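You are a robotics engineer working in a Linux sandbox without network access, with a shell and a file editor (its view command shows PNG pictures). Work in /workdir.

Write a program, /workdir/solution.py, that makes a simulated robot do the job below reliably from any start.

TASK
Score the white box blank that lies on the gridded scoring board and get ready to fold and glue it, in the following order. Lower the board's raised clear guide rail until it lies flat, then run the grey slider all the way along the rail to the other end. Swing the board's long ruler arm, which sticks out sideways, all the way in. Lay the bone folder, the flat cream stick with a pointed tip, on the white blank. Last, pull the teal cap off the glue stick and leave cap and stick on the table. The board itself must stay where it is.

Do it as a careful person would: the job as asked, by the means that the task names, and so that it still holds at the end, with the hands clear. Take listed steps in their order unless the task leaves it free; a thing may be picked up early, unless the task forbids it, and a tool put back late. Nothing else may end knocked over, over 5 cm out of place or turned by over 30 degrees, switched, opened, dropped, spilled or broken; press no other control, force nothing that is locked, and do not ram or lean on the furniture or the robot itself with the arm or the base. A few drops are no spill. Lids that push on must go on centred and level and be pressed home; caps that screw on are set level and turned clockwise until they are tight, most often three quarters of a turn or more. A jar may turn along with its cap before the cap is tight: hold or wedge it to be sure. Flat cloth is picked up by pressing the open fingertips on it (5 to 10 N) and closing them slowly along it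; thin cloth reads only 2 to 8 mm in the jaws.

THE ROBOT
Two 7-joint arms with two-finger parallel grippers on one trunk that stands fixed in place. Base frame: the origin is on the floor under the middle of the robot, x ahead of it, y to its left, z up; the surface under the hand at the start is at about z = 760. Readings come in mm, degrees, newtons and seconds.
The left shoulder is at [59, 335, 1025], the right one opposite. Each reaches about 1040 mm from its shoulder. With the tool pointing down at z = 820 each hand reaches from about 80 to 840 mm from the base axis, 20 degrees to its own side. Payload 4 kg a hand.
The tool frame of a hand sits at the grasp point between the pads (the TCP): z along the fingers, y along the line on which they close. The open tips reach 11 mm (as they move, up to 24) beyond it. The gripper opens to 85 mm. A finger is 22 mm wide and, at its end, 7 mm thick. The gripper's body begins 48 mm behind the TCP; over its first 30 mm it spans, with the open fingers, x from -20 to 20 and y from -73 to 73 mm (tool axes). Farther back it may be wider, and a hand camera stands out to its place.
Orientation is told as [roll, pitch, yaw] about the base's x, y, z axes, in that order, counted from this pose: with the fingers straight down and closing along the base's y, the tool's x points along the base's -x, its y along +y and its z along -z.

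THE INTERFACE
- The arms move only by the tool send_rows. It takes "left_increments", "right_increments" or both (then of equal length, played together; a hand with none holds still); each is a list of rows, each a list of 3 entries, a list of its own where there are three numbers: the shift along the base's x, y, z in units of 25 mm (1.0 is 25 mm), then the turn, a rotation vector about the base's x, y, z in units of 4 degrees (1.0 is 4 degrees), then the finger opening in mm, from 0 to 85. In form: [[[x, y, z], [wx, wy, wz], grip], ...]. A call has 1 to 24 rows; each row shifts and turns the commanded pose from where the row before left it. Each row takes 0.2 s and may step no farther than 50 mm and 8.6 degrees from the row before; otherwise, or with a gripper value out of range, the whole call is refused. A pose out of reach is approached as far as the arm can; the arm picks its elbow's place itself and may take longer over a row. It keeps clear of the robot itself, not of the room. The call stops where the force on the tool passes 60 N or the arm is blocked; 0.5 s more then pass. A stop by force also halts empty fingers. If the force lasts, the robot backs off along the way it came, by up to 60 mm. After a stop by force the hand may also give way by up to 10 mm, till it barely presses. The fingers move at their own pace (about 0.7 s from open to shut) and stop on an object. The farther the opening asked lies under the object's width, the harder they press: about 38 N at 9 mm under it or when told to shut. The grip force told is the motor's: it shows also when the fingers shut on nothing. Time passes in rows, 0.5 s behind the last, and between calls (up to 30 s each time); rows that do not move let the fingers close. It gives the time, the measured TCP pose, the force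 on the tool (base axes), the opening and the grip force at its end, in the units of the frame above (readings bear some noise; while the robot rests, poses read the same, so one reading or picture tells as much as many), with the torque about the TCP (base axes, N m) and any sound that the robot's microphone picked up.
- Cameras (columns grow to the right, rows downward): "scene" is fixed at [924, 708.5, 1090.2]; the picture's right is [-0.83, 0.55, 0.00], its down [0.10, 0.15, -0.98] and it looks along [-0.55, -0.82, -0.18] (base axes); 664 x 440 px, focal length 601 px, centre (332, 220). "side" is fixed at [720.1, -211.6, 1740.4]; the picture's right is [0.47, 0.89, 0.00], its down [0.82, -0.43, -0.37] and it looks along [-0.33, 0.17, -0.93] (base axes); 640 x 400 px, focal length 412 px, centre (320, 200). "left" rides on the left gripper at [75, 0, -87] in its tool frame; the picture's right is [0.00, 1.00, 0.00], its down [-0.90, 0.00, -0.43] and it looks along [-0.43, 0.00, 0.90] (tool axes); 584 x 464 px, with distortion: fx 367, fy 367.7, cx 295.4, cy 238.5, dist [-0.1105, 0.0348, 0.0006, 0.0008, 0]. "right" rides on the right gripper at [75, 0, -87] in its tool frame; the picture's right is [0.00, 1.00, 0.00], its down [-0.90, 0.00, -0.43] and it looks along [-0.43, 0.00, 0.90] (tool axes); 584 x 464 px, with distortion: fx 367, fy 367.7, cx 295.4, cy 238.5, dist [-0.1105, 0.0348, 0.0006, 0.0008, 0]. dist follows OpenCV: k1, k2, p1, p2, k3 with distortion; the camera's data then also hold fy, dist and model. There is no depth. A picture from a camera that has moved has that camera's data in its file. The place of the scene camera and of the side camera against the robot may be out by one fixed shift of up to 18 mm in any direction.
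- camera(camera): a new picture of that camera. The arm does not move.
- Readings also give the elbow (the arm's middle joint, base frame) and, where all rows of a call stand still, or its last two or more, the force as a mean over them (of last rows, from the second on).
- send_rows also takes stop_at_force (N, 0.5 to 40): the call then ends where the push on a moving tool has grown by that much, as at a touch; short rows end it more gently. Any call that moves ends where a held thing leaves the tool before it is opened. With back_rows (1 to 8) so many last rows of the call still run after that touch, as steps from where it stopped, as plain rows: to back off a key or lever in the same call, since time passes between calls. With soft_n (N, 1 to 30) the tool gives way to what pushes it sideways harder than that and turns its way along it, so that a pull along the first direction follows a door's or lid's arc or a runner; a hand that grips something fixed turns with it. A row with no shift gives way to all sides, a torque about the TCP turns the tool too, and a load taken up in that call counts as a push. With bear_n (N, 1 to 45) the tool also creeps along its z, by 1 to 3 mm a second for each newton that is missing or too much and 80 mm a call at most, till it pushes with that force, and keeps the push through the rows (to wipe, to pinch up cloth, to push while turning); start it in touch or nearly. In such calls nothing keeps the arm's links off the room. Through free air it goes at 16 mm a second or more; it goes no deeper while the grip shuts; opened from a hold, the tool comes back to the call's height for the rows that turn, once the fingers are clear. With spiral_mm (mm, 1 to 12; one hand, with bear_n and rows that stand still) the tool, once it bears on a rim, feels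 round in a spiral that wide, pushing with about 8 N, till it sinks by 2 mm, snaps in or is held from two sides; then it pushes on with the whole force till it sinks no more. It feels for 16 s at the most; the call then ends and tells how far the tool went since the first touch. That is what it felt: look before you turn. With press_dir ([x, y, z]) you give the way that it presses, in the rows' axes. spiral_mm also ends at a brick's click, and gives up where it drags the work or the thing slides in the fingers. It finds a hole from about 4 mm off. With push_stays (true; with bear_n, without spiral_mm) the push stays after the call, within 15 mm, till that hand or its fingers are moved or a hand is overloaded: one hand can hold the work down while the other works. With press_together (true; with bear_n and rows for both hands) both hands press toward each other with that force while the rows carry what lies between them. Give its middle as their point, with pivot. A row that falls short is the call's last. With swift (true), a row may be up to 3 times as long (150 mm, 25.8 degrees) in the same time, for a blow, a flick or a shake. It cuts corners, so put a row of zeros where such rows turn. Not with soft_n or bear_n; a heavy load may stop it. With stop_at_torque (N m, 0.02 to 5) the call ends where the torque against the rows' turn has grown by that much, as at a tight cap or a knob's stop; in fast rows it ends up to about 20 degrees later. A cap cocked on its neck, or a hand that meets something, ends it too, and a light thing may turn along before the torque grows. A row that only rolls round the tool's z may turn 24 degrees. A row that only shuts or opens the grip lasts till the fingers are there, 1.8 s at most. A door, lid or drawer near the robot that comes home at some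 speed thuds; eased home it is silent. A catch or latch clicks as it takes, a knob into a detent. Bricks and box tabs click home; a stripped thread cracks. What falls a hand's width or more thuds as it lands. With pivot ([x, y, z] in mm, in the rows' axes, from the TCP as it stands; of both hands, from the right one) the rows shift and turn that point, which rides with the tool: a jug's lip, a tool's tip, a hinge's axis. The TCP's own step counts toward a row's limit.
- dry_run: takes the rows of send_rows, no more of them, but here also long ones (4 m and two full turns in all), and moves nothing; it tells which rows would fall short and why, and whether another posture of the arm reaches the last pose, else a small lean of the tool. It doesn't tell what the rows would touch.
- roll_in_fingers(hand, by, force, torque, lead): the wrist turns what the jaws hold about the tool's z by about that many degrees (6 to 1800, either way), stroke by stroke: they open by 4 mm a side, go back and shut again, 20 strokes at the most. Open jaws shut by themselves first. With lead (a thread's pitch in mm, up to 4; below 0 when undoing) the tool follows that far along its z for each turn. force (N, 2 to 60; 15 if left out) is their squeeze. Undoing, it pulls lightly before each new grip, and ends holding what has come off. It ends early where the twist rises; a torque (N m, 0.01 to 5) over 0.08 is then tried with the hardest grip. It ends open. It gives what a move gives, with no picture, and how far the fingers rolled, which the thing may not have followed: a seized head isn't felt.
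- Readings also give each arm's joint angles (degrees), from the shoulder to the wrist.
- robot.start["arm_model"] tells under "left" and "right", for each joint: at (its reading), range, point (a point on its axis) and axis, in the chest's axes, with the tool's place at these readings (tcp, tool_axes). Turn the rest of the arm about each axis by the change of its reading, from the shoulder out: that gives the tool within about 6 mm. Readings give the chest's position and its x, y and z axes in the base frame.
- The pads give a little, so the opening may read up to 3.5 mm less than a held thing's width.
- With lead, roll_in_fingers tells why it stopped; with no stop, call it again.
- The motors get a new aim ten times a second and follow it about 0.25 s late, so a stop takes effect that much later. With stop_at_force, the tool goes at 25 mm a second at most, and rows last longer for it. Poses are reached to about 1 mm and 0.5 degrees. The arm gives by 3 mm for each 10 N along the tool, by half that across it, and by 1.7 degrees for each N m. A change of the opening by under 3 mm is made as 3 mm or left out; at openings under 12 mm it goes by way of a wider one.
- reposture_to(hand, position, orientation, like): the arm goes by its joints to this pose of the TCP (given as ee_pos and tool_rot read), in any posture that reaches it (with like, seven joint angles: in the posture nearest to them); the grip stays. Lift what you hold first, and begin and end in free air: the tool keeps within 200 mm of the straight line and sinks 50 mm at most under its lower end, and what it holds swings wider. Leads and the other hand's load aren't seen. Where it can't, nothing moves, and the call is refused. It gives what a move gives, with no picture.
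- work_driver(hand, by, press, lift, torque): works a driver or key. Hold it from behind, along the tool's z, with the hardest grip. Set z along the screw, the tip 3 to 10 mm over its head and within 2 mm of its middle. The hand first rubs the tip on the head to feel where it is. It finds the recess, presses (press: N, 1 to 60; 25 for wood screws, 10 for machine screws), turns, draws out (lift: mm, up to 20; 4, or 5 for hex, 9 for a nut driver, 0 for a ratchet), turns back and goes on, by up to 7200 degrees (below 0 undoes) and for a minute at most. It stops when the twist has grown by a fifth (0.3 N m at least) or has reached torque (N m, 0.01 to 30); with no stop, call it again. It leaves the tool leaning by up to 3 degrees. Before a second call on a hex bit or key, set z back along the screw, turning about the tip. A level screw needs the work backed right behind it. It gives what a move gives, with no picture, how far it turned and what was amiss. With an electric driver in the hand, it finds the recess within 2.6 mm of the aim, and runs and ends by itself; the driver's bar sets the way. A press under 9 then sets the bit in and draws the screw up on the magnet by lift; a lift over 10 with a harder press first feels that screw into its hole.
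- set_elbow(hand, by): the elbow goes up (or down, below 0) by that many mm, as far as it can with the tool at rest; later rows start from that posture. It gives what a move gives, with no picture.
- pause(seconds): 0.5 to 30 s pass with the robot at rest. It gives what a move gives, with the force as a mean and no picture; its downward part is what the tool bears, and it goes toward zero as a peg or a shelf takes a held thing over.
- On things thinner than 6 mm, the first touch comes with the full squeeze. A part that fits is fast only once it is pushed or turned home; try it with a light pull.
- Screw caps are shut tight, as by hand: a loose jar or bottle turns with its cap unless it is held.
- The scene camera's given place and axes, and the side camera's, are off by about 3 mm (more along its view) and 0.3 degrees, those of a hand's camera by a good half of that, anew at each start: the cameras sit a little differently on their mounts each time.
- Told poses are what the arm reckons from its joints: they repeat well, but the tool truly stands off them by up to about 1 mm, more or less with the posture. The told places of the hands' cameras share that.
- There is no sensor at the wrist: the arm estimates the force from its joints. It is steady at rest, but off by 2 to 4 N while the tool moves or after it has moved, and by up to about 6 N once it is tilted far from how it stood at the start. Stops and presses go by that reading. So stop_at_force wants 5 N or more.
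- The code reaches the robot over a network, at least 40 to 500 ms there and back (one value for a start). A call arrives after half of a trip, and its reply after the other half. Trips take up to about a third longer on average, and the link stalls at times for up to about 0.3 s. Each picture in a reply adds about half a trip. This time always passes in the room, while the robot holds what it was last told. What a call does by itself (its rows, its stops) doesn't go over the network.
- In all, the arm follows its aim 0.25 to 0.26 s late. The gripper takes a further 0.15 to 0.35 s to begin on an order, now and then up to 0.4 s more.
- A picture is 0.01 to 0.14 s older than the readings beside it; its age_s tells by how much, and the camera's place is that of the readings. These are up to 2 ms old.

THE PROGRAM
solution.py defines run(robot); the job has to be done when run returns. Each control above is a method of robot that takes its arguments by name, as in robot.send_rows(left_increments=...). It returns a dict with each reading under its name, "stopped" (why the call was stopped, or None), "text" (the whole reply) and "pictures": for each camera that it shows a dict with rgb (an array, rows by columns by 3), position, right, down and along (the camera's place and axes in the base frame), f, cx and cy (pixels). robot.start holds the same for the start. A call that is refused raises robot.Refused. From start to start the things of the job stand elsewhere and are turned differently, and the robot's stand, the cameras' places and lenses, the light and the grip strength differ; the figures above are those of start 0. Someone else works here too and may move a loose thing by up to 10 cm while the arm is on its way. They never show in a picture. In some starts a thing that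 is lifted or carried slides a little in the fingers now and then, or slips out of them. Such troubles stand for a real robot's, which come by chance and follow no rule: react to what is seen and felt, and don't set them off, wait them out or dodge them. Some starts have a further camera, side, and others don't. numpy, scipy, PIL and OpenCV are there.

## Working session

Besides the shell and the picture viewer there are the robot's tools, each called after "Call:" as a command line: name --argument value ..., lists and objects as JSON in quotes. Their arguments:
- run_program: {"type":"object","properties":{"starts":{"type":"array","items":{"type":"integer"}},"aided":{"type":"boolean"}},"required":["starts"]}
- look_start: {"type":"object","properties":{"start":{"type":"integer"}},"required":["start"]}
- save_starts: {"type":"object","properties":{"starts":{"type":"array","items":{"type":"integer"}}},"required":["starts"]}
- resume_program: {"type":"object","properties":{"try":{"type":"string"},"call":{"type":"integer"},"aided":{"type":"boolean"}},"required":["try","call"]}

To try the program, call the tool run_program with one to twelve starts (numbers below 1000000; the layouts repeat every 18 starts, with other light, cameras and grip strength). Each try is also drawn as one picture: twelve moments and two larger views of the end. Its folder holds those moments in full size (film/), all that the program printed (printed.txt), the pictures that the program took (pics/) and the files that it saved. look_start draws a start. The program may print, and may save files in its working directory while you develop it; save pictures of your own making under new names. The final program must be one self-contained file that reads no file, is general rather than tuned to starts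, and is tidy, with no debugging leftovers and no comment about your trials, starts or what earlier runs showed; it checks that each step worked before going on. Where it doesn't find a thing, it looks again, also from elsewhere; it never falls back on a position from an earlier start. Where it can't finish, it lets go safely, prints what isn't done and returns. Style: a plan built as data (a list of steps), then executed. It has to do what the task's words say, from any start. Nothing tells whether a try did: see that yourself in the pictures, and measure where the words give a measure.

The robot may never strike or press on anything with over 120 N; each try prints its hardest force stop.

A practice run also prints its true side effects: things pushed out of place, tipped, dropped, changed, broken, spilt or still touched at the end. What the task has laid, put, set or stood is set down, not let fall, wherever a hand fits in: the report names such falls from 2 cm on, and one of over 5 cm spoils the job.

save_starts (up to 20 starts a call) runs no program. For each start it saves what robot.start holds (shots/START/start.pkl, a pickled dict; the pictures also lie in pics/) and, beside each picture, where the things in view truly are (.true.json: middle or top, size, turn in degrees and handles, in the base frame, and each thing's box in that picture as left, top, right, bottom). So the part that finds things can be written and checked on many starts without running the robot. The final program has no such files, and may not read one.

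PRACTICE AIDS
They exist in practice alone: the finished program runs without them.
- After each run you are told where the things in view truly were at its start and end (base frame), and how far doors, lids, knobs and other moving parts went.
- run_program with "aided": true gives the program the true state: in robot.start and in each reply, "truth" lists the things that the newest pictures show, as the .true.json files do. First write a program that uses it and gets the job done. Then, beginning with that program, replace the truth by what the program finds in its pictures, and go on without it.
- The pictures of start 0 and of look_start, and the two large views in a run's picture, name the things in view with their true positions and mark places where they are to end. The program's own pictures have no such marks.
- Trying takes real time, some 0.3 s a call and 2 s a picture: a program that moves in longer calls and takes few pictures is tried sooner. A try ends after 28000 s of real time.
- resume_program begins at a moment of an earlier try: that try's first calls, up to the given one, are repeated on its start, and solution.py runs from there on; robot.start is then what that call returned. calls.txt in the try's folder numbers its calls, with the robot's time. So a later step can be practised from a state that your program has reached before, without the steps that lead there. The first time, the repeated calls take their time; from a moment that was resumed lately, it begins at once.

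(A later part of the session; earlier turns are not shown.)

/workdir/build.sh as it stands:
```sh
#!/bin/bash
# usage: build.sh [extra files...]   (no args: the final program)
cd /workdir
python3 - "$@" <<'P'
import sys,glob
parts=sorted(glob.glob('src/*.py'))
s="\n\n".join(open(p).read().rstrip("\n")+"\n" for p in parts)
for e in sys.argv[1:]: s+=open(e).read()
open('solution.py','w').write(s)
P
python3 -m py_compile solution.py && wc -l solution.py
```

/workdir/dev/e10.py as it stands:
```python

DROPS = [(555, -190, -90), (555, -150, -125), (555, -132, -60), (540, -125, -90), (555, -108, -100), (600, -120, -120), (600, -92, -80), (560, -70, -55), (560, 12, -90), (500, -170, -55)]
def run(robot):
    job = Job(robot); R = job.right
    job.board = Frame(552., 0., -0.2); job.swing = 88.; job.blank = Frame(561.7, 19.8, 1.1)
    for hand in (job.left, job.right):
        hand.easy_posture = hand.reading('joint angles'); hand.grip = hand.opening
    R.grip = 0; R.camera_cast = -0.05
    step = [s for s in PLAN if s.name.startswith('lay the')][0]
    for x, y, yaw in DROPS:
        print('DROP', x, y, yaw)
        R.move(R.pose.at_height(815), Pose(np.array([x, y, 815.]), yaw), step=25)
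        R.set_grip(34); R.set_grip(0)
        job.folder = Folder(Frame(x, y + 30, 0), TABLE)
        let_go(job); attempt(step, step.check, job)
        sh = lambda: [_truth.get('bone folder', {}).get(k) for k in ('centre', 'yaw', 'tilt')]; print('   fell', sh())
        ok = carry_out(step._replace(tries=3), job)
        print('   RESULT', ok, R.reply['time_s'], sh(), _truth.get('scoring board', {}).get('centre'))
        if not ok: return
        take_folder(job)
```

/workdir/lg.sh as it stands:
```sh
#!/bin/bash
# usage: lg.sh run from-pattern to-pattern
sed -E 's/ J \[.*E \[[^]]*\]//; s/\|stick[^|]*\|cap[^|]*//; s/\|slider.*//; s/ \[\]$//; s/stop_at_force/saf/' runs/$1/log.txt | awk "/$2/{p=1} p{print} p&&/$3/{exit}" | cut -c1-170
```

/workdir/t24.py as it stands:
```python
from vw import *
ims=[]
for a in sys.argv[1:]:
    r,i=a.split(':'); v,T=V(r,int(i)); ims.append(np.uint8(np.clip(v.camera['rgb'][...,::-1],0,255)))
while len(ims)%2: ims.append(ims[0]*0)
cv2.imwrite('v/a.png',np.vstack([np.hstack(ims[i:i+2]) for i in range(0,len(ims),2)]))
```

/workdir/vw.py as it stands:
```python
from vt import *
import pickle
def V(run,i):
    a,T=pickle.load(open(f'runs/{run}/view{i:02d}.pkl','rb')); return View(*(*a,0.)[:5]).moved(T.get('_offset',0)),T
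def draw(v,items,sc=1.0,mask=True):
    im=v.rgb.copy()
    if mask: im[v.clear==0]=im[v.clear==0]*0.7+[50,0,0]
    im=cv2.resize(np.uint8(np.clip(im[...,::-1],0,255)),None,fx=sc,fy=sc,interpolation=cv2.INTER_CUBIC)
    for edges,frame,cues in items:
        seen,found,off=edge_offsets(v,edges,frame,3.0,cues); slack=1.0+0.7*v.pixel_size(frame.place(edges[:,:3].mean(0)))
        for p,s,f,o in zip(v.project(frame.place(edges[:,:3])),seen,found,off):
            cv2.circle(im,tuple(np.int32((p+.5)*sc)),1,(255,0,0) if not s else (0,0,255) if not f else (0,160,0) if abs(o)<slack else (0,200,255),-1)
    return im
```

```bash
cd /workdir && sed -i 's/^DROPS = .*/DROPS = [(600, -120, -120), (600, -92, -80), (560, -70, -55), (560, 12, -90), (500, -170, -55)]/' dev/e10.py && ./build.sh dev/trace.py dev/e10.py
```

```text
1381 solution.py
```

Call:
resume_program --try "021_start118" --call 78 --aided true

```text
start 118: the program ran to its end; ended at 524 s after 221 calls; force stops 0; side effects: bone folder is still touched; picture: runs/027_start118/film.png
truly, at the start (base frame, mm): clear guide rail middle [552.0, 115.0, 813.0], turned to 91.0 degrees (shut 0.0, open 92.0); scoring slider middle [708.0, 120.0, 823.0], slid to 0.0 (shut 0.0, open 305.0); swing-out ruler middle [404.0, -195.0, 773.0], turned to 0.0 degrees (shut 88.0, open 0.0); bone folder middle [501.0, -399.0, 763.0], turned 73.0 degrees; white box blank middle [560.0, 20.0, 779.0], its own corners [[451.0, 78.0, 779.0], [453.0, -42.0, 779.0], [669.0, -38.0, 779.0], [667.0, 83.0, 779.0]], 100% lying open; glue stick middle [485.0, 280.0, 801.0], turned -90.0 degrees; glue stick cap middle [485.0, 280.0, 839.0], turned -90.0 degrees; scoring board middle [550.0, 0.0, 774.0], turned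 -90.0 degrees; scoring button middle [708.0, 128.0, 822.0], slid to -0.0 (shut 0.0, open 2.0)
truly, at the end (base frame, mm): clear guide rail middle [552.0, 86.0, 783.0], turned to -0.0 degrees (shut 0.0, open 92.0); scoring slider middle [403.0, 78.0, 787.0], slid to 304.9 (shut 0.0, open 305.0); swing-out ruler middle [490.0, -114.0, 773.0], turned to 88.0 degrees (shut 88.0, open 0.0); bone folder middle [561.0, 12.0, 782.0], turned 179.0 degrees; white box blank middle [563.0, 19.0, 779.0], its own corners [[456.0, 81.0, 779.0], [454.0, -40.0, 779.0], [670.0, -42.0, 779.0], [672.0, 78.0, 779.0]], 100% lying open; glue stick middle [485.0, 280.0, 801.0], turned -90.0 degrees; scoring board middle [549.0, -2.0, 774.0], turned -91.0 degrees; scoring button middle [403.0, 78.0, 795.0], slid to -0.0 (shut 0.0, open 2.0); grid sheet middle [746.0, -53.0, 760.0], its own corners [[608.0, 164.0, 760.0], [604.0, -268.0, 760.0], [884.0, -270.0, 760.0], [887.0, 162.0, 760.0]], 100% lying open; glue stick cap middle [485.0, 280.0, 839.0], turned -90.0 degrees; orange box blank middle [715.0, 335.0, 760.0], its own corners [[610.0, 401.0, 761.0], [604.0, 280.0, 761.0], [820.0, 269.0, 761.0], [826.0, 390.0, 761.0]], 100% lying open; scored card base middle [710.0, 495.0, 760.0], its own corners [[600.0, 561.0, 761.0], [605.0, 421.0, 761.0], [820.0, 429.0, 761.0], [815.0, 569.0, 761.0]], 100% lying open; folded paper slip middle [767.0, -351.0, 769.0], its own corners [[724.0, -331.0, 762.0], [759.0, -398.0, 762.0], [761.0, -397.0, 763.0], [726.0, -331.0, 763.0]], 52% lying open; folded scrap paper middle [764.0, -362.0, 763.0], its own corners [[704.0, -339.0, 760.0], [756.0, -425.0, 760.0], [756.0, -424.0, 761.0], [705.0, -339.0, 761.0]], 51% lying open; paper offcut middle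 [755.0, -371.0, 760.0], its own corners [[691.0, -366.0, 760.0], [729.0, -430.0, 760.0], [819.0, -376.0, 760.0], [781.0, -312.0, 760.0]], 100% lying open; yellow card strip middle [935.0, 255.0, 760.0], its own corners [[864.0, 273.0, 761.0], [867.0, 228.0, 761.0], [1006.0, 237.0, 761.0], [1003.0, 282.0, 761.0]], 100% lying open
truly, parts that move: clear guide rail turns from 0 (shut) to 92 (open) degrees: 91 at the start, -0 to 91 on the way, -0 at the end; scoring slider slides from 0 (shut) to 305 (open) mm: 0 at the start, 0 to 304.9 on the way, 304.9 at the end; swing-out ruler turns from 88 (shut) to 0 (open) degrees: 0 at the start, 0 to 88 on the way, 88 at the end; scoring button slides from 0 (shut) to 2 (open) mm: -0 at the start, -0 to -0 on the way, -0 at the end
DROP 600 -120 -120
   fell [[608.0, -121.0, 775.0], 56.0, 10]
   RESULT True 224.0 [[564.0, 12.0, 782.0], 1.0, 0] [550.0, 0.0, 774.0]
DROP 600 -92 -80
   fell [[601.0, -102.0, 778.0], -78.0, 12]
   RESULT True 313.6 [[561.0, 12.0, 782.0], 1.0, 0] [549.0, -2.0, 774.0]
DROP 560 -70 -55
   fell [[563.0, -75.0, 782.0], -55.0, 1]
   RESULT True 378.0 [[561.0, 9.0, 782.0], 0.0, 0] [549.0, -2.0, 774.0]
DROP 560 12 -90
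   fell [[559.0, 6.0, 785.0], -90.0, 2]
   RESULT True 439.5 [[561.0, 10.0, 782.0], 179.0, 0] [549.0, -2.0, 774.0]
DROP 500 -170 -55
   fell [[496.0, -165.0, 775.0], 137.0, 9]
   RESULT True 506.5 [[561.0, 11.0, 782.0], 179.0, 0] [549.0, -2.0, 774.0]
```

```bash
cd /workdir && ./build.sh dev/trace.py
```

```text
1361 solution.py
```

Call:
run_program --starts '[128,130,131,132,133,134,137,138]' --aided true

```text
start 128: the program ran to its end; ended at 211 s after 100 calls; force stops 0; side effects: none; picture: runs/028_start128/film.png
truly, at the start (base frame, mm): clear guide rail middle [502.0, 115.0, 813.0], turned to 91.0 degrees (shut 0.0, open 92.0); scoring slider middle [658.0, 120.0, 823.0], slid to 0.0 (shut 0.0, open 305.0); swing-out ruler middle [354.0, -195.0, 773.0], turned to 0.0 degrees (shut 88.0, open 0.0); bone folder middle [419.0, -457.0, 763.0], turned -41.0 degrees; white box blank middle [510.0, 20.0, 779.0], its own corners [[401.0, 78.0, 779.0], [403.0, -43.0, 779.0], [619.0, -38.0, 779.0], [617.0, 82.0, 779.0]], 100% lying open; glue stick middle [435.0, 280.0, 801.0], turned -90.0 degrees; glue stick cap middle [435.0, 280.0, 839.0], turned -90.0 degrees; scoring board middle [500.0, 0.0, 774.0], turned -90.0 degrees; grid sheet middle [698.0, -49.0, 760.0], its own corners [[558.0, 167.0, 760.0], [558.0, -265.0, 760.0], [838.0, -265.0, 760.0], [838.0, 167.0, 760.0]], 100% lying open; scoring button middle [658.0, 127.0, 822.0], slid to -0.0 (shut 0.0, open 2.0); folded paper slip middle [717.0, -351.0, 769.0], its own corners [[674.0, -332.0, 762.0], [709.0, -398.0, 762.0], [711.0, -397.0, 763.0], [676.0, -331.0, 763.0]], 52% lying open; folded scrap paper middle [713.0, -362.0, 763.0], its own corners [[654.0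, -339.0, 760.0], [706.0, -425.0, 760.0], [706.0, -424.0, 761.0], [655.0, -339.0, 761.0]], 51% lying open; paper offcut middle [705.0, -371.0, 760.0], its own corners [[641.0, -366.0, 760.0], [679.0, -430.0, 760.0], [769.0, -376.0, 760.0], [731.0, -312.0, 760.0]], 100% lying open; pulpboard coaster middle [585.0, -490.0, 761.0], turned -88.0 degrees; rubber stamp middle [672.0, -505.0, 773.0], turned -81.0 degrees
truly, at the end (base frame, mm): clear guide rail middle [502.0, 87.0, 782.0], turned to -0.0 degrees (shut 0.0, open 92.0); scoring slider middle [354.0, 78.0, 787.0], slid to 304.0 (shut 0.0, open 305.0); swing-out ruler middle [442.0, -113.0, 773.0], turned to 88.0 degrees (shut 88.0, open 0.0); bone folder middle [510.0, 14.0, 782.0], turned 1.0 degrees; white box blank middle [510.0, 20.0, 779.0], its own corners [[401.0, 78.0, 779.0], [403.0, -43.0, 779.0], [619.0, -39.0, 779.0], [617.0, 82.0, 779.0]], 100% lying open; glue stick middle [434.0, 281.0, 801.0], turned -90.0 degrees; glue stick cap middle [489.0, 326.0, 773.0], turned -90.0 degrees; pulpboard coaster middle [585.0, -490.0, 761.0], turned -88.0 degrees; rubber stamp middle [672.0, -505.0, 773.0], turned -81.0 degrees; scored card base middle [660.0, 495.0, 760.0], its own corners [[550.0, 561.0, 761.0], [555.0, 421.0, 761.0], [770.0, 429.0, 761.0], [766.0, 568.0, 761.0]], 100% lying open; note card middle [582.0, -635.0, 760.0], its own corners [[547.0, -570.0, 760.0], [540.0, -697.0, 760.0], [617.0, -701.0, 760.0], [623.0, -574.0, 760.0]], 100% lying open; orange box blank middle [665.0, 335.0, 760.0], its own corners [[560.0, 401.0, 761.0], [554.0, 280.0, 761.0], [770.0, 269.0, 761.0], [776.0, 389.0, 761.0]], 100% lying open; rubber stamp middle [657.0, -588.0, 773.0], turned -111.0 degrees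; paper offcut middle [705.0, -371.0, 760.0], its own corners [[641.0, -366.0, 760.0], [679.0, -430.0, 760.0], [769.0, -376.0, 760.0], [731.0, -312.0, 760.0]], 100% lying open; folded scrap paper middle [713.0, -362.0, 763.0], its own corners [[654.0, -339.0, 760.0], [706.0, -425.0, 760.0], [706.0, -424.0, 761.0], [655.0, -339.0, 761.0]], 51% lying open; folded paper slip middle [717.0, -351.0, 769.0], its own corners [[674.0, -332.0, 762.0], [709.0, -398.0, 762.0], [711.0, -397.0, 763.0], [676.0, -331.0, 763.0]], 52% lying open
truly, parts that move: clear guide rail turns from 0 (shut) to 92 (open) degrees: 91 at the start, 0 to 91 on the way, -0 at the end; scoring slider slides from 0 (shut) to 305 (open) mm: 0 at the start, 0 to 304 on the way, 304 at the end; swing-out ruler turns from 88 (shut) to 0 (open) degrees: 0 at the start, 0 to 88 on the way, 88 at the end; scoring button slides from 0 (shut) to 2 (open) mm: -0 at the start, -0 to -0 on the way, -0 at the end; punch ram slides from 0 (shut) to 11 (open) mm: -0 at the start, -0 to -0 on the way, -0 at the end; orange ink pad lid turns from 0 (shut) to 150 (open) degrees: -0 at the start, -0 to -0 on the way, -0 at the end; punch lever turns from 0 (shut) to 8 (open) degrees: -0 at the start, -0 to -0 on the way, -0 at the end

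start 130: the program ran to its end; ended at 263 s after 131 calls; force stops 0; side effects: none; picture: runs/028_start130/film.png
truly, at the start (base frame, mm): clear guide rail middle [602.0, 115.0, 813.0], turned to 91.0 degrees (shut 0.0, open 92.0); scoring slider middle [758.0, 120.0, 823.0], slid to 0.0 (shut 0.0, open 305.0); swing-out ruler middle [454.0, -195.0, 773.0], turned to 0.0 degrees (shut 88.0, open 0.0); bone folder middle [569.0, -247.0, 763.0], turned -47.0 degrees; white box blank middle [610.0, 20.0, 779.0], its own corners [[501.0, 78.0, 779.0], [503.0, -43.0, 779.0], [719.0, -38.0, 779.0], [717.0, 82.0, 779.0]], 100% lying open; glue stick middle [535.0, 280.0, 801.0], turned -90.0 degrees; glue stick cap middle [535.0, 280.0, 839.0], turned -90.0 degrees; scoring board middle [600.0, 0.0, 774.0], turned -90.0 degrees; grid sheet middle [798.0, -49.0, 760.0], its own corners [[658.0, 167.0, 760.0], [658.0, -265.0, 760.0], [938.0, -265.0, 760.0], [938.0, 167.0, 760.0]], 100% lying open; folded paper slip middle [817.0, -351.0, 769.0], its own corners [[774.0, -332.0, 762.0], [809.0, -398.0, 762.0], [811.0, -397.0, 763.0], [776.0, -331.0, 763.0]], 52% lying open; paper offcut middle [805.0, -371.0, 760.0], its own corners [[741.0, -366.0, 760.0], [779.0, -430.0, 760.0], [869.0, -376.0, 760.0], [831.0, -312.0, 760.0]], 100% lying open; folded scrap paper middle [813.0, -362.0, 763.0], its own corners [[754.0, -339.0, 760.0], [806.0, -425.0, 760.0], [806.0, -424.0, 761.0], [755.0, -339.0, 761.0]], 51% lying open; scoring button middle [758.0, 127.0, 822.0], slid to -0.0 (shut 0.0, open 2.0)
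truly, at the end (base frame, mm): clear guide rail middle [602.0, 87.0, 783.0], turned to -0.0 degrees (shut 0.0, open 92.0); scoring slider middle [453.0, 78.0, 787.0], slid to 305.0 (shut 0.0, open 305.0); swing-out ruler middle [542.0, -113.0, 773.0], turned to 88.0 degrees (shut 88.0, open 0.0); bone folder middle [612.0, 13.0, 782.0], turned 2.0 degrees; white box blank middle [610.0, 20.0, 779.0], its own corners [[501.0, 78.0, 779.0], [503.0, -42.0, 779.0], [719.0, -38.0, 779.0], [717.0, 82.0, 779.0]], 100% lying open; glue stick middle [534.0, 282.0, 801.0], turned -89.0 degrees; glue stick cap middle [595.0, 318.0, 773.0], turned -90.0 degrees; pulpboard coaster middle [685.0, -490.0, 761.0], turned -88.0 degrees; scoring button middle [453.0, 78.0, 795.0], slid to -0.0 (shut 0.0, open 2.0); note card middle [682.0, -635.0, 760.0], its own corners [[647.0, -570.0, 760.0], [640.0, -697.0, 760.0], [717.0, -701.0, 760.0], [723.0, -574.0, 760.0]], 100% lying open; scored card base middle [760.0, 495.0, 760.0], its own corners [[650.0, 561.0, 761.0], [655.0, 421.0, 761.0], [870.0, 429.0, 761.0], [866.0, 568.0, 761.0]], 100% lying open; rubber stamp middle [772.0, -505.0, 773.0], turned -81.0 degrees; orange box blank middle [765.0, 335.0, 760.0], its own corners [[660.0, 401.0, 761.0], [654.0, 280.0, 761.0], [870.0, 269.0, 761.0], [876.0, 389.0, 761.0]], 100% lying open; rubber stamp middle [757.0, -588.0, 773.0], turned -111.0 degrees
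truly, parts that move: clear guide rail turns from 0 (shut) to 92 (open) degrees: 91 at the start, -0 to 91 on the way, -0 at the end; scoring slider slides from 0 (shut) to 305 (open) mm: 0 at the start, 0 to 305 on the way, 305 at the end; swing-out ruler turns from 88 (shut) to 0 (open) degrees: 0 at the start, 0 to 88 on the way, 88 at the end; scoring button slides from 0 (shut) to 2 (open) mm: -0 at the start, -0 to -0 on the way, -0 at the end; punch ram slides from 0 (shut) to 11 (open) mm: -0 at the start, -0 to -0 on the way, -0 at the end; punch lever turns from 0 (shut) to 8 (open) degrees: -0 at the start, -0 to -0 on the way, -0 at the end; orange ink pad lid turns from 0 (shut) to 150 (open) degrees: -0 at the start, -0 to -0 on the way, -0 at the end

start 131: the program ran to its end; ended at 247 s after 122 calls; force stops 0; side effects: none; picture: runs/028_start131/film.png
truly, at the start (base frame, mm): clear guide rail middle [552.0, 65.0, 813.0], turned to 91.0 degrees (shut 0.0, open 92.0); scoring slider middle [708.0, 70.0, 823.0], slid to 0.0 (shut 0.0, open 305.0); swing-out ruler middle [404.0, -245.0, 773.0], turned to 0.0 degrees (shut 88.0, open 0.0); bone folder middle [544.0, -470.0, 763.0], turned 177.0 degrees; white box blank middle [560.0, -30.0, 779.0], its own corners [[451.0, 28.0, 779.0], [453.0, -93.0, 779.0], [669.0, -88.0, 779.0], [667.0, 32.0, 779.0]], 100% lying open; glue stick middle [485.0, 230.0, 801.0], turned -90.0 degrees; glue stick cap middle [485.0, 230.0, 839.0], turned -90.0 degrees; scoring board middle [550.0, -50.0, 774.0], turned -90.0 degrees; scoring button middle [708.0, 77.0, 822.0], slid to -0.0 (shut 0.0, open 2.0); orange box blank middle [715.0, 285.0, 760.0], its own corners [[610.0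, 351.0, 761.0], [604.0, 230.0, 761.0], [820.0, 219.0, 761.0], [826.0, 339.0, 761.0]], 100% lying open; pulpboard coaster middle [635.0, -540.0, 761.0], turned -88.0 degrees; folded paper slip middle [767.0, -401.0, 769.0], its own corners [[724.0, -382.0, 762.0], [759.0, -448.0, 762.0], [761.0, -447.0, 763.0], [726.0, -381.0, 763.0]], 52% lying open; paper offcut middle [755.0, -421.0, 760.0], its own corners [[691.0, -416.0, 760.0], [729.0, -480.0, 760.0], [819.0, -426.0, 760.0], [781.0, -362.0, 760.0]], 100% lying open
truly, at the end (base frame, mm): clear guide rail middle [551.0, 37.0, 782.0], turned to -0.0 degrees (shut 0.0, open 92.0); scoring slider middle [403.0, 28.0, 787.0], slid to 305.0 (shut 0.0, open 305.0); swing-out ruler middle [492.0, -163.0, 773.0], turned to 88.0 degrees (shut 88.0, open 0.0); bone folder middle [561.0, -41.0, 782.0], turned -179.0 degrees; white box blank middle [560.0, -30.0, 779.0], its own corners [[451.0, 28.0, 779.0], [453.0, -92.0, 779.0], [669.0, -88.0, 779.0], [667.0, 32.0, 779.0]], 100% lying open; glue stick middle [486.0, 229.0, 801.0], turned -90.0 degrees; glue stick cap middle [545.0, 267.0, 773.0], turned -90.0 degrees; pulpboard coaster middle [635.0, -540.0, 761.0], turned -88.0 degrees; scored card base middle [710.0, 445.0, 760.0], its own corners [[600.0, 511.0, 761.0], [605.0, 371.0, 761.0], [820.0, 379.0, 761.0], [816.0, 518.0, 761.0]], 100% lying open; rubber stamp middle [722.0, -555.0, 773.0], turned -81.0 degrees; orange box blank middle [715.0, 285.0, 760.0], its own corners [[610.0, 351.0, 761.0], [604.0, 230.0, 761.0], [820.0, 219.0, 761.0], [826.0, 339.0, 761.0]], 100% lying open; note card middle [632.0, -685.0, 760.0], its own corners [[597.0, -620.0, 760.0], [590.0, -747.0, 760.0], [667.0, -751.0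, 760.0], [673.0, -624.0, 760.0]], 100% lying open; paper offcut middle [755.0, -421.0, 760.0], its own corners [[691.0, -416.0, 760.0], [729.0, -480.0, 760.0], [819.0, -426.0, 760.0], [781.0, -362.0, 760.0]], 100% lying open; folded paper slip middle [767.0, -401.0, 769.0], its own corners [[724.0, -382.0, 762.0], [759.0, -448.0, 762.0], [761.0, -447.0, 763.0], [726.0, -381.0, 763.0]], 52% lying open; folded scrap paper middle [763.0, -412.0, 763.0], its own corners [[704.0, -389.0, 760.0], [756.0, -475.0, 760.0], [756.0, -474.0, 761.0], [705.0, -389.0, 761.0]], 51% lying open; rubber stamp middle [707.0, -638.0, 773.0], turned -111.0 degrees
truly, parts that move: clear guide rail turns from 0 (shut) to 92 (open) degrees: 91 at the start, -0 to 91 on the way, -0 at the end; scoring slider slides from 0 (shut) to 305 (open) mm: 0 at the start, 0 to 305 on the way, 305 at the end; swing-out ruler turns from 88 (shut) to 0 (open) degrees: 0 at the start, 0 to 88 on the way, 88 at the end; scoring button slides from 0 (shut) to 2 (open) mm: -0 at the start, -0 to -0 on the way, -0 at the end; punch lever turns from 0 (shut) to 8 (open) degrees: -0 at the start, -0 to -0 on the way, -0 at the end; orange ink pad lid turns from 0 (shut) to 150 (open) degrees: -0 at the start, -0 to -0 on the way, -0 at the end

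start 132: the program ran to its end; ended at 224 s after 113 calls; force stops 0; side effects: none; picture: runs/028_start132/film.png
truly, at the start (base frame, mm): clear guide rail middle [502.0, 65.0, 813.0], turned to 91.0 degrees (shut 0.0, open 92.0); scoring slider middle [658.0, 70.0, 823.0], slid to 0.0 (shut 0.0, open 305.0); swing-out ruler middle [354.0, -245.0, 773.0], turned to 0.0 degrees (shut 88.0, open 0.0); bone folder middle [405.0, -411.0, 763.0], turned 17.0 degrees; white box blank middle [510.0, -30.0, 779.0], its own corners [[401.0, 28.0, 779.0], [403.0, -93.0, 779.0], [619.0, -88.0, 779.0], [617.0, 32.0, 779.0]], 100% lying open; glue stick middle [435.0, 230.0, 801.0], turned -90.0 degrees; glue stick cap middle [435.0, 230.0, 839.0], turned -90.0 degrees; scoring button middle [658.0, 77.0, 822.0], slid to -0.0 (shut 0.0, open 2.0); orange box blank middle [665.0, 285.0, 760.0], its own corners [[560.0, 351.0, 761.0], [554.0, 230.0, 761.0], [770.0, 219.0, 761.0], [776.0, 339.0, 761.0]], 100% lying open; scoring board middle [500.0, -50.0, 774.0], turned -90.0 degrees; scored card base middle [660.0, 445.0, 760.0], its own corners [[550.0, 511.0, 761.0], [555.0, 371.0, 761.0], [770.0, 379.0, 761.0], [766.0, 518.0, 761.0]], 100% lying open
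truly, at the end (base frame, mm): clear guide rail middle [502.0, 37.0, 783.0], turned to -0.0 degrees (shut 0.0, open 92.0); scoring slider middle [353.0, 28.0, 787.0], slid to 305.0 (shut 0.0, open 305.0); swing-out ruler middle [442.0, -163.0, 773.0], turned to 88.0 degrees (shut 88.0, open 0.0); bone folder middle [509.0, -35.0, 782.0], turned 1.0 degrees; white box blank middle [510.0, -30.0, 779.0], its own corners [[401.0, 28.0, 779.0], [404.0, -92.0, 779.0], [619.0, -88.0, 779.0], [617.0, 33.0, 779.0]], 100% lying open; glue stick middle [434.0, 230.0, 801.0], turned -90.0 degrees; glue stick cap middle [492.0, 272.0, 773.0], turned -91.0 degrees; pulpboard coaster middle [585.0, -540.0, 761.0], turned -88.0 degrees; scored card base middle [660.0, 445.0, 760.0], its own corners [[550.0, 511.0, 761.0], [555.0, 371.0, 761.0], [770.0, 379.0, 761.0], [766.0, 518.0, 761.0]], 100% lying open; rubber stamp middle [672.0, -555.0, 773.0], turned -81.0 degrees; orange box blank middle [665.0, 285.0, 760.0], its own corners [[560.0, 351.0, 761.0], [554.0, 230.0, 761.0], [770.0, 219.0, 761.0], [776.0, 339.0, 761.0]], 100% lying open; paper offcut middle [705.0, -421.0, 760.0], its own corners [[641.0, -416.0, 760.0], [679.0, -480.0, 760.0], [769.0, -426.0, 760.0], [731.0, -362.0, 760.0]], 100% lying open; folded paper slip middle [717.0, -401.0, 769.0], its own corners [[674.0, -382.0, 762.0], [709.0, -448.0, 762.0], [711.0, -447.0, 763.0], [676.0, -381.0, 763.0]], 52% lying open; folded scrap paper middle [713.0, -412.0, 763.0], its own corners [[654.0, -389.0, 760.0], [706.0, -475.0, 760.0], [706.0, -474.0, 761.0], [655.0, -389.0, 761.0]], 51% lying open; purple card sheet middle [660.0, 615.0, 760.0], its own corners [[555.0, 688.0, 761.0], [550.0, 549.0, 761.0], [766.0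, 541.0, 761.0], [770.0, 681.0, 761.0]], 100% lying open; note card middle [582.0, -685.0, 760.0], its own corners [[547.0, -620.0, 760.0], [540.0, -747.0, 760.0], [617.0, -751.0, 760.0], [623.0, -624.0, 760.0]], 100% lying open
truly, parts that move: clear guide rail turns from 0 (shut) to 92 (open) degrees: 91 at the start, -0 to 91 on the way, -0 at the end; scoring slider slides from 0 (shut) to 305 (open) mm: 0 at the start, 0 to 305 on the way, 305 at the end; swing-out ruler turns from 88 (shut) to 0 (open) degrees: 0 at the start, 0 to 88 on the way, 88 at the end; scoring button slides from 0 (shut) to 2 (open) mm: -0 at the start, -0 to -0 on the way, -0 at the end; orange ink pad lid turns from 0 (shut) to 150 (open) degrees: -0 at the start, -0 to -0 on the way, -0 at the end; punch ram slides from 0 (shut) to 11 (open) mm: -0 at the start, -0 to -0 on the way, -0 at the end; punch lever turns from 0 (shut) to 8 (open) degrees: -0 at the start, -0 to -0 on the way, -0 at the end

start 133: the program ran to its end; ended at 266 s after 144 calls; force stops 0; side effects: none; picture: runs/028_start133/film.png
truly, at the start (base frame, mm): clear guide rail middle [602.0, 115.0, 813.0], turned to 91.0 degrees (shut 0.0, open 92.0); scoring slider middle [758.0, 120.0, 823.0], slid to 0.0 (shut 0.0, open 305.0); swing-out ruler middle [454.0, -195.0, 773.0], turned to 0.0 degrees (shut 88.0, open 0.0); bone folder middle [558.0, -326.0, 763.0], turned 80.0 degrees; white box blank middle [610.0, 20.0, 779.0], its own corners [[501.0, 78.0, 779.0], [503.0, -42.0, 779.0], [719.0, -38.0, 779.0], [717.0, 83.0, 779.0]], 100% lying open; glue stick middle [535.0, 280.0, 801.0], turned -90.0 degrees; glue stick cap middle [535.0, 280.0, 839.0], turned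 -90.0 degrees; scoring board middle [600.0, 0.0, 774.0], turned -90.0 degrees; scoring button middle [758.0, 128.0, 822.0], slid to -0.0 (shut 0.0, open 2.0); grid sheet middle [798.0, -49.0, 760.0], its own corners [[658.0, 167.0, 760.0], [658.0, -265.0, 760.0], [938.0, -265.0, 760.0], [938.0, 167.0, 760.0]], 100% lying open; orange box blank middle [765.0, 335.0, 760.0], its own corners [[660.0, 401.0, 761.0], [654.0, 280.0, 761.0], [870.0, 269.0, 761.0], [876.0, 390.0, 761.0]], 100% lying open; folded paper slip middle [817.0, -351.0, 769.0], its own corners [[774.0, -331.0, 762.0], [809.0, -398.0, 762.0], [811.0, -397.0, 763.0], [776.0, -331.0, 763.0]], 52% lying open; pulpboard coaster middle [685.0, -490.0, 761.0], turned -88.0 degrees; paper offcut middle [805.0, -371.0, 760.0], its own corners [[741.0, -366.0, 760.0], [779.0, -430.0, 760.0], [869.0, -376.0, 760.0], [831.0, -312.0, 760.0]], 100% lying open
truly, at the end (base frame, mm): clear guide rail middle [602.0, 88.0, 783.0], turned to -0.0 degrees (shut 0.0, open 92.0); scoring slider middle [453.0, 78.0, 787.0], slid to 305.0 (shut 0.0, open 305.0); swing-out ruler middle [542.0, -112.0, 773.0], turned to 88.0 degrees (shut 88.0, open 0.0); bone folder middle [610.0, 11.0, 782.0], turned 1.0 degrees; white box blank middle [610.0, 20.0, 779.0], its own corners [[501.0, 78.0, 779.0], [503.0, -43.0, 779.0], [719.0, -38.0, 779.0], [717.0, 83.0, 779.0]], 100% lying open; glue stick middle [534.0, 282.0, 801.0], turned -89.0 degrees; glue stick cap middle [593.0, 322.0, 773.0], turned -89.0 degrees; pulpboard coaster middle [685.0, -490.0, 761.0], turned -88.0 degrees; scoring button middle [453.0, 78.0, 795.0], slid to -0.0 (shut 0.0, open 2.0); note card middle [682.0, -635.0, 760.0], its own corners [[647.0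, -570.0, 760.0], [641.0, -696.0, 760.0], [717.0, -700.0, 760.0], [723.0, -574.0, 760.0]], 100% lying open; scored card base middle [760.0, 495.0, 760.0], its own corners [[650.0, 561.0, 761.0], [655.0, 421.0, 761.0], [870.0, 429.0, 761.0], [865.0, 569.0, 761.0]], 100% lying open; rubber stamp middle [772.0, -505.0, 773.0], turned -81.0 degrees; orange box blank middle [765.0, 335.0, 760.0], its own corners [[660.0, 401.0, 761.0], [654.0, 280.0, 761.0], [870.0, 269.0, 761.0], [876.0, 390.0, 761.0]], 100% lying open; rubber stamp middle [757.0, -588.0, 773.0], turned -111.0 degrees
truly, parts that move: clear guide rail turns from 0 (shut) to 92 (open) degrees: 91 at the start, -0 to 91 on the way, -0 at the end; scoring slider slides from 0 (shut) to 305 (open) mm: 0 at the start, 0 to 305 on the way, 305 at the end; swing-out ruler turns from 88 (shut) to 0 (open) degrees: 0 at the start, 0 to 88 on the way, 88 at the end; scoring button slides from 0 (shut) to 2 (open) mm: -0 at the start, -0 to -0 on the way, -0 at the end; orange ink pad lid turns from 0 (shut) to 150 (open) degrees: -0 at the start, -0 to -0 on the way, -0 at the end

start 134: the program ran to its end; ended at 752 s after 328 calls; force stops 0; side effects: none; picture: runs/028_start134/film.png
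truly, at the start (base frame, mm): clear guide rail middle [602.0, 115.0, 813.0], turned to 91.0 degrees (shut 0.0, open 92.0); scoring slider middle [758.0, 120.0, 823.0], slid to 0.0 (shut 0.0, open 305.0); swing-out ruler middle [454.0, -195.0, 773.0], turned to 0.0 degrees (shut 88.0, open 0.0); bone folder middle [633.0, -365.0, 763.0], turned -75.0 degrees; white box blank middle [610.0, 20.0, 779.0], its own corners [[501.0, 78.0, 779.0], [503.0, -43.0, 779.0], [719.0, -38.0, 779.0], [717.0, 82.0, 779.0]], 100% lying open; glue stick middle [535.0, 280.0, 801.0], turned -90.0 degrees; glue stick cap middle [535.0, 280.0, 839.0], turned -90.0 degrees; scoring board middle [600.0, 0.0, 774.0], turned -90.0 degrees
truly, at the end (base frame, mm): clear guide rail middle [602.0, 87.0, 783.0], turned to -0.0 degrees (shut 0.0, open 92.0); scoring slider middle [454.0, 78.0, 787.0], slid to 304.6 (shut 0.0, open 305.0); swing-out ruler middle [542.0, -113.0, 773.0], turned to 88.0 degrees (shut 88.0, open 0.0); bone folder middle [650.0, -247.0, 771.0], turned -69.0 degrees; white box blank middle [610.0, 20.0, 779.0], its own corners [[501.0, 78.0, 779.0], [503.0, -43.0, 779.0], [719.0, -38.0, 779.0], [717.0, 82.0, 779.0]], 100% lying open; glue stick middle [535.0, 280.0, 801.0], turned -90.0 degrees; glue stick cap middle [535.0, 280.0, 839.0], turned -90.0 degrees; note card middle [682.0, -635.0, 760.0], its own corners [[647.0, -570.0, 760.0], [640.0, -697.0, 760.0], [717.0, -701.0, 760.0], [723.0, -574.0, 760.0]], 100% lying open; pulpboard coaster middle [685.0, -490.0, 761.0], turned -88.0 degrees; rubber stamp middle [757.0, -588.0, 773.0], turned -111.0 degrees; wooden plaque middle [682.0, -785.0, 763.0], turned -87.0 degrees; cleaning cloth middle [502.0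, -856.0, 762.0], its own corners [[417.0, -794.0, 761.0], [446.0, -940.0, 763.0], [587.0, -916.0, 767.0], [564.0, -771.0, 762.0]], 100% lying open; rubber stamp middle [772.0, -505.0, 773.0], turned -81.0 degrees; rubber stamp middle [778.0, -685.0, 773.0], turned -62.0 degrees; ink dauber middle [760.0, -765.0, 785.0], turned -90.0 degrees; scoring button middle [454.0, 78.0, 795.0], slid to -0.0 (shut 0.0, open 2.0)
truly, parts that move: clear guide rail turns from 0 (shut) to 92 (open) degrees: 91 at the start, -0 to 91 on the way, -0 at the end; scoring slider slides from 0 (shut) to 305 (open) mm: 0 at the start, 0 to 304.6 on the way, 304.6 at the end; swing-out ruler turns from 88 (shut) to 0 (open) degrees: 0 at the start, 0 to 88 on the way, 88 at the end; scoring button slides from 0 (shut) to 2 (open) mm: -0 at the start, -0 to -0 on the way, -0 at the end; punch ram slides from 0 (shut) to 11 (open) mm: -0 at the start, -0 to -0 on the way, -0 at the end; orange ink pad lid turns from 0 (shut) to 150 (open) degrees: -0 at the start, -0 to -0 on the way, -0 at the end
lay the bone folder on the blank: the right hand did not get there: stopped in row 8 (right hand): the held thing left the tool; the commanded pose is now the measured one
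lay the bone folder on the blank: the bone folder is not to be seen
lay the bone folder on the blank: the bone folder is not to be seen
lay the bone folder on the blank: the bone folder is not to be seen
lay the bone folder on the blank: the bone folder is not to be seen
lay the bone folder on the blank: the bone folder is not to be seen
lay the bone folder on the blank: the bone folder is not to be seen
lay the bone folder on the blank: the bone folder is not to be seen
lay the bone folder on the blank: the bone folder is not to be seen
lay the bone folder on the blank: the bone folder is not to be seen
lay the bone folder on the blank: the bone folder is not to be seen
lay the bone folder on the blank: the bone folder is not to be seen
Not done: lay the bone folder on the blank; pull the cap off the glue stick; leave the cap standing on the table; take the hands away

start 137: the program ran to its end; ended at 278 s after 139 calls; force stops 0; side effects: none; picture: runs/028_start137/film.png
truly, at the start (base frame, mm): clear guide rail middle [552.0, 115.0, 813.0], turned to 91.0 degrees (shut 0.0, open 92.0); scoring slider middle [708.0, 120.0, 823.0], slid to 0.0 (shut 0.0, open 305.0); swing-out ruler middle [404.0, -195.0, 773.0], turned to 0.0 degrees (shut 88.0, open 0.0); bone folder middle [516.0, -268.0, 763.0], turned 37.0 degrees; white box blank middle [560.0, 20.0, 779.0], its own corners [[451.0, 78.0, 779.0], [453.0, -42.0, 779.0], [669.0, -38.0, 779.0], [667.0, 83.0, 779.0]], 100% lying open; glue stick middle [485.0, 280.0, 801.0], turned -90.0 degrees; glue stick cap middle [485.0, 280.0, 839.0], turned -90.0 degrees; scoring board middle [550.0, 0.0, 774.0], turned -90.0 degrees; scoring button middle [708.0, 128.0, 822.0],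 slid to -0.0 (shut 0.0, open 2.0)
truly, at the end (base frame, mm): clear guide rail middle [552.0, 88.0, 783.0], turned to -0.0 degrees (shut 0.0, open 92.0); scoring slider middle [403.0, 78.0, 787.0], slid to 305.0 (shut 0.0, open 305.0); swing-out ruler middle [492.0, -112.0, 773.0], turned to 88.0 degrees (shut 88.0, open 0.0); bone folder middle [561.0, 12.0, 782.0], turned 2.0 degrees; white box blank middle [560.0, 20.0, 779.0], its own corners [[451.0, 78.0, 779.0], [454.0, -43.0, 779.0], [670.0, -37.0, 779.0], [667.0, 83.0, 779.0]], 100% lying open; glue stick middle [483.0, 283.0, 801.0], turned -90.0 degrees; glue stick cap middle [543.0, 321.0, 773.0], turned -89.0 degrees; pulpboard coaster middle [635.0, -490.0, 761.0], turned -88.0 degrees; note card middle [632.0, -635.0, 760.0], its own corners [[597.0, -570.0, 760.0], [591.0, -696.0, 760.0], [667.0, -700.0, 760.0], [673.0, -574.0, 760.0]], 100% lying open; scored card base middle [710.0, 495.0, 760.0], its own corners [[600.0, 561.0, 761.0], [605.0, 421.0, 761.0], [820.0, 429.0, 761.0], [815.0, 569.0, 761.0]], 100% lying open; rubber stamp middle [722.0, -505.0, 773.0], turned -81.0 degrees; orange box blank middle [715.0, 335.0, 760.0], its own corners [[610.0, 401.0, 761.0], [604.0, 280.0, 761.0], [820.0, 269.0, 761.0], [826.0, 390.0, 761.0]], 100% lying open; rubber stamp middle [707.0, -588.0, 773.0], turned -111.0 degrees; scoring button middle [403.0, 78.0, 795.0], slid to -0.0 (shut 0.0, open 2.0); paper offcut middle [755.0, -371.0, 760.0], its own corners [[691.0, -366.0, 760.0], [729.0, -430.0, 760.0], [819.0, -376.0, 760.0], [781.0, -312.0, 760.0]], 100% lying open; folded scrap paper middle [764.0, -362.0, 763.0], its own corners [[704.0, -339.0, 760.0], [756.0, -425.0, 760.0], [756.0, -424.0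, 761.0], [705.0, -339.0, 761.0]], 51% lying open
truly, parts that move: clear guide rail turns from 0 (shut) to 92 (open) degrees: 91 at the start, 0 to 91 on the way, -0 at the end; scoring slider slides from 0 (shut) to 305 (open) mm: 0 at the start, 0 to 305 on the way, 305 at the end; swing-out ruler turns from 88 (shut) to 0 (open) degrees: 0 at the start, 0 to 88 on the way, 88 at the end; scoring button slides from 0 (shut) to 2 (open) mm: -0 at the start, -0 to -0 on the way, -0 at the end; punch ram slides from 0 (shut) to 11 (open) mm: -0 at the start, -0 to -0 on the way, -0 at the end; orange ink pad lid turns from 0 (shut) to 150 (open) degrees: -0 at the start, -0 to -0 on the way, -0 at the end; punch lever turns from 0 (shut) to 8 (open) degrees: -0 at the start, -0 to -0 on the way, -0 at the end

start 138: the program ran to its end; ended at 271 s after 109 calls; force stops 0; side effects: none; picture: runs/028_start138/film.png
truly, at the start (base frame, mm): clear guide rail middle [602.0, 65.0, 813.0], turned to 91.0 degrees (shut 0.0, open 92.0); scoring slider middle [758.0, 70.0, 823.0], slid to 0.0 (shut 0.0, open 305.0); swing-out ruler middle [454.0, -246.0, 773.0], turned to 0.0 degrees (shut 88.0, open 0.0); bone folder middle [620.0, -375.0, 763.0], turned -104.0 degrees; white box blank middle [610.0, -30.0, 779.0], its own corners [[501.0, 28.0, 779.0], [503.0, -93.0, 779.0], [719.0, -88.0, 779.0], [717.0, 32.0, 779.0]], 100% lying open; glue stick middle [535.0, 230.0, 801.0], turned -90.0 degrees; glue stick cap middle [535.0, 230.0, 839.0], turned -90.0 degrees; scoring board middle [600.0, -50.0, 774.0], turned -90.0 degrees; scoring button middle [758.0, 77.0, 822.0], slid to -0.0 (shut 0.0, open 2.0); orange box blank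 middle [765.0, 285.0, 760.0], its own corners [[660.0, 351.0, 761.0], [654.0, 230.0, 761.0], [870.0, 219.0, 761.0], [876.0, 339.0, 761.0]], 100% lying open; grid sheet middle [798.0, -99.0, 760.0], its own corners [[658.0, 117.0, 760.0], [658.0, -315.0, 760.0], [938.0, -315.0, 760.0], [938.0, 117.0, 760.0]], 100% lying open; scored card base middle [760.0, 445.0, 760.0], its own corners [[650.0, 511.0, 761.0], [655.0, 371.0, 761.0], [870.0, 379.0, 761.0], [866.0, 518.0, 761.0]], 100% lying open; folded paper slip middle [817.0, -401.0, 769.0], its own corners [[774.0, -382.0, 762.0], [809.0, -448.0, 762.0], [811.0, -447.0, 763.0], [776.0, -381.0, 763.0]], 52% lying open
truly, at the end (base frame, mm): clear guide rail middle [602.0, 37.0, 783.0], turned to -0.0 degrees (shut 0.0, open 92.0); scoring slider middle [453.0, 28.0, 787.0], slid to 305.0 (shut 0.0, open 305.0); swing-out ruler middle [542.0, -163.0, 773.0], turned to 88.0 degrees (shut 88.0, open 0.0); bone folder middle [608.0, -37.0, 782.0], turned -179.0 degrees; white box blank middle [610.0, -30.0, 779.0], its own corners [[501.0, 28.0, 779.0], [504.0, -93.0, 779.0], [720.0, -88.0, 779.0], [717.0, 33.0, 779.0]], 100% lying open; glue stick middle [536.0, 229.0, 801.0], turned -88.0 degrees; glue stick cap middle [596.0, 264.0, 773.0], turned -89.0 degrees; pulpboard coaster middle [685.0, -540.0, 761.0], turned -88.0 degrees; scored card base middle [760.0, 445.0, 760.0], its own corners [[650.0, 511.0, 761.0], [655.0, 371.0, 761.0], [870.0, 379.0, 761.0], [866.0, 518.0, 761.0]], 100% lying open; rubber stamp middle [772.0, -555.0, 773.0], turned -81.0 degrees; note card middle [682.0, -685.0, 760.0], its own corners [[647.0, -620.0, 760.0], [640.0, -747.0, 760.0], [717.0, -751.0, 760.0], [723.0, -624.0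, 760.0]], 100% lying open
truly, parts that move: clear guide rail turns from 0 (shut) to 92 (open) degrees: 91 at the start, -0 to 91 on the way, -0 at the end; scoring slider slides from 0 (shut) to 305 (open) mm: 0 at the start, 0 to 305 on the way, 305 at the end; swing-out ruler turns from 88 (shut) to 0 (open) degrees: 0 at the start, 0 to 88 on the way, 88 at the end; scoring button slides from 0 (shut) to 2 (open) mm: -0 at the start, -0 to -0 on the way, -0 at the end; punch ram slides from 0 (shut) to 11 (open) mm: -0 at the start, -0 to -0 on the way, -0 at the end; punch lever turns from 0 (shut) to 8 (open) degrees: -0 at the start, -0 to -0 on the way, -0 at the end; orange ink pad lid turns from 0 (shut) to 150 (open) degrees: -0 at the start, -0 to -0 on the way, -0 at the end
```

```bash
cd /workdir && grep -n "left the tool" runs/028_start134/log.txt | head -3; ./lg.sh 028_start134 "Done: swing the ruler all" "not to be seen" | cut -c1-170 | head -60
```

```text
87:  [170.0] right n=24  -> [621.8, -208.1, 815.2] yaw -75.3 lean 0.3 op 0.0 F [-0.2, 0.0, 0.7] J [3, 50, -18, 76, 17, 57, 80] E [382, -320, 1295] stopped in row 8 (right hand): the held thing left the tool []
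88:>> lay the bone folder on the blank: the right hand did not get there: stopped in row 8 (right hand): the held thing left the tool; the commanded pose is now the measured one
>> Done: swing the ruler all the way in
  [145.1] right n=6  -> [600.3, 5.4, 954.9] yaw -90.1 lean -0.1 op 85.1 F [-1.0, 0.2, 0.9] 
  view10 right |folder [633, -365, 763] -75.0 |board [600, 0, 774] -90.0 
     find_board -> F(600.6,-0.1,-0.1) (0.1s)
     find_blank -> F(610.5,19.8,1.3) (0.1s)
  [150.8] right n=13  -> [631.8, -358.7, 896.0] yaw -75.2 lean -0.2 op 85.1 F [-0.3, 1.1, -0.1] 
  [151.9] right n=1  -> [631.6, -358.3, 896.4] yaw -75.2 lean 0.2 op 85.1 F [-0.3, 0.6, -0.1] 
  view11 right |folder [633, -365, 763] -75.0 
     find_folder -> (F(633.4,-364.0,284.9),760.00) (0.7s)
  [154.8] right n=3  -> [633.1, -358.3, 820.0] yaw -75.2 lean 0.3 op 85.1 F [-0.6, 0.5, -0.8] 
  view12 right |folder [633, -365, 763] -75.0 |board [600, 0, 774] -90.0 
     find_folder -> (F(634.0,-363.8,284.9),760.00) (0.2s)
  [157.3] right n=1  -> [632.8, -358.4, 820.2] yaw -75.2 lean 0.2 op 40.0 F [-1.2, 0.9, -1.0] 
  [158.5] right n=1  -> [631.4, -357.6, 810.0] yaw -74.7 lean -0.1 op 40.0 F [-0.1, 0.6, 1.1] 
  [160.2] right n=4 {'saf': 9} -> [632.4, -358.1, 791.6] yaw -75.2 lean -0.1 op 40.0 F [0.4, 1.1, 1.9] 
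  [163.4] right n=11 {'saf': 5} -> [633.2, -358.2, 782.7] yaw -75.2 lean -0.1 op 40.3 F [-1.0, 0.8, 0.1] stopped in row 11 (right hand): TOUCH
  [164.6] right n=1  -> [633.1, -358.4, 784.3] yaw -75.2 lean -0.1 op 40.0 F [-0.6, 0.3, -0.4] 
  [166.3] right n=1  -> [633.3, -358.5, 784.6] yaw -75.2 lean -0.1 op 22.0 F [-0.5, 0.3, -0.4] 
  [167.8] right n=3  -> [632.9, -358.5, 815.5] yaw -75.2 lean -0.1 op 22.0 F [0.1, 0.7, -1.7] 
  [170.0] right n=24  -> [621.8, -208.1, 815.2] yaw -75.3 lean 0.3 op 0.0 F [-0.2, 0.0, 0.7] stopped in row 8 (right hand): the held thing left the tool
>> lay the bone folder on the blank: the right hand did not get there: stopped in row 8 (right hand): the held thing left the tool; the commanded pose is now the measured
  [172.5] right n=8  -> [621.4, -207.1, 910.0] yaw -75.3 lean 0.2 op 0.0 F [0.2, 1.1, 0.2] 
  [176.3] right n=8  -> [600.3, 6.1, 953.9] yaw -89.9 lean 0.4 op 84.8 F [-0.2, 0.6, 0.7] 
  view13 right |folder [650, -247, 771] -69.0 tilt 88 |board [600, 0, 774] -90.0 
     find_board -> F(600.5,-0.1,-0.1) (0.1s)
     find_blank -> F(610.3,19.9,1.3) (0.1s)
  [180.8] right n=8  -> [621.9, -219.8, 930.6] yaw -90.3 lean -0.4 op 84.8 F [0.9, 0.4, 0.5] 
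  view14 right |folder [650, -247, 771] -69.0 tilt 88 |board [600, 0, 774] -90.0 
     find_folder -> None (1.0s)
  [184.1] right n=4  -> [676.4, -223.7, 904.8] yaw -74.9 lean -0.1 op 84.8 F [-1.1, 0.1, 1.0] 
  view15 right |folder [650, -247, 771] -69.0 tilt 88 |board [600, 0, 774] -90.0 
     find_folder -> None (0.9s)
  [186.7] right n=1  -> [676.8, -223.1, 910.2] yaw -75.0 lean 0.3 op 84.8 F [0.2, 0.8, -0.3] 
  [189.5] right n=9  -> [499.7, -336.4, 1029.7] yaw -89.6 lean -0.4 op 84.8 F [0.6, 0.7, 0.7] 
  view16 right |folder [650, -247, 771] -69.0 tilt 88 
     find_folder -> None (1.5s)
  [193.6] right n=5  -> [500.0, -466.0, 1030.8] yaw -90.1 lean -0.0 op 84.8 F [-0.9, 0.7, 0.3] 
  view17 right |folder [650, -247, 771] -69.0 tilt 88 
     find_folder -> None (1.5s)
  [198.4] right n=9  -> [500.1, -204.2, 1028.9] yaw -90.2 lean 0.2 op 84.8 F [-1.1, 0.6, 0.6] 
  view18 right |folder [650, -247, 771] -69.0 tilt 88 |board [600, 0, 774] -90.0 
     find_folder -> None (1.7s)
  [203.3] right n=8  -> [520.1, -5.8, 1030.9] yaw -90.2 lean 0.3 op 84.8 F [-0.5, -0.7, 0.9] 
  view19 right |folder [650, -247, 771] -69.0 tilt 88 |board [600, 0, 774] -90.0 
     find_folder -> None (2.1s)
  [209.4] right n=12  -> [639.6, -335.6, 1029.8] yaw -90.0 lean -0.3 op 84.8 F [-0.5, 0.4, 0.6] 
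  view20 right |folder [650, -247, 771] -69.0 tilt 88 
     find_folder -> None (1.5s)
  [214.3] right n=9  -> [380.3, -335.9, 1029.5] yaw -90.0 lean -0.2 op 84.8 F [1.1, -1.1, 1.1] 
  view21 right |folder [650, -247, 771] -69.0 tilt 88 
     find_folder -> None (1.5s)
  [219.5] right n=10  -> [499.5, -585.6, 1030.7] yaw -89.9 lean -0.2 op 84.8 F [-0.7, 2.0, 0.3] 
  view22 right |folder [650, -247, 771] -69.0 tilt 88 
     find_folder -> None (0.7s)
>> lay the bone folder on the blank: the bone folder is not to be seen
```

```bash
cd /workdir && python3 t24.py 028_start134:14 028_start134:15 028_start134:18 028_start134:20
```

```text
(no output)
```

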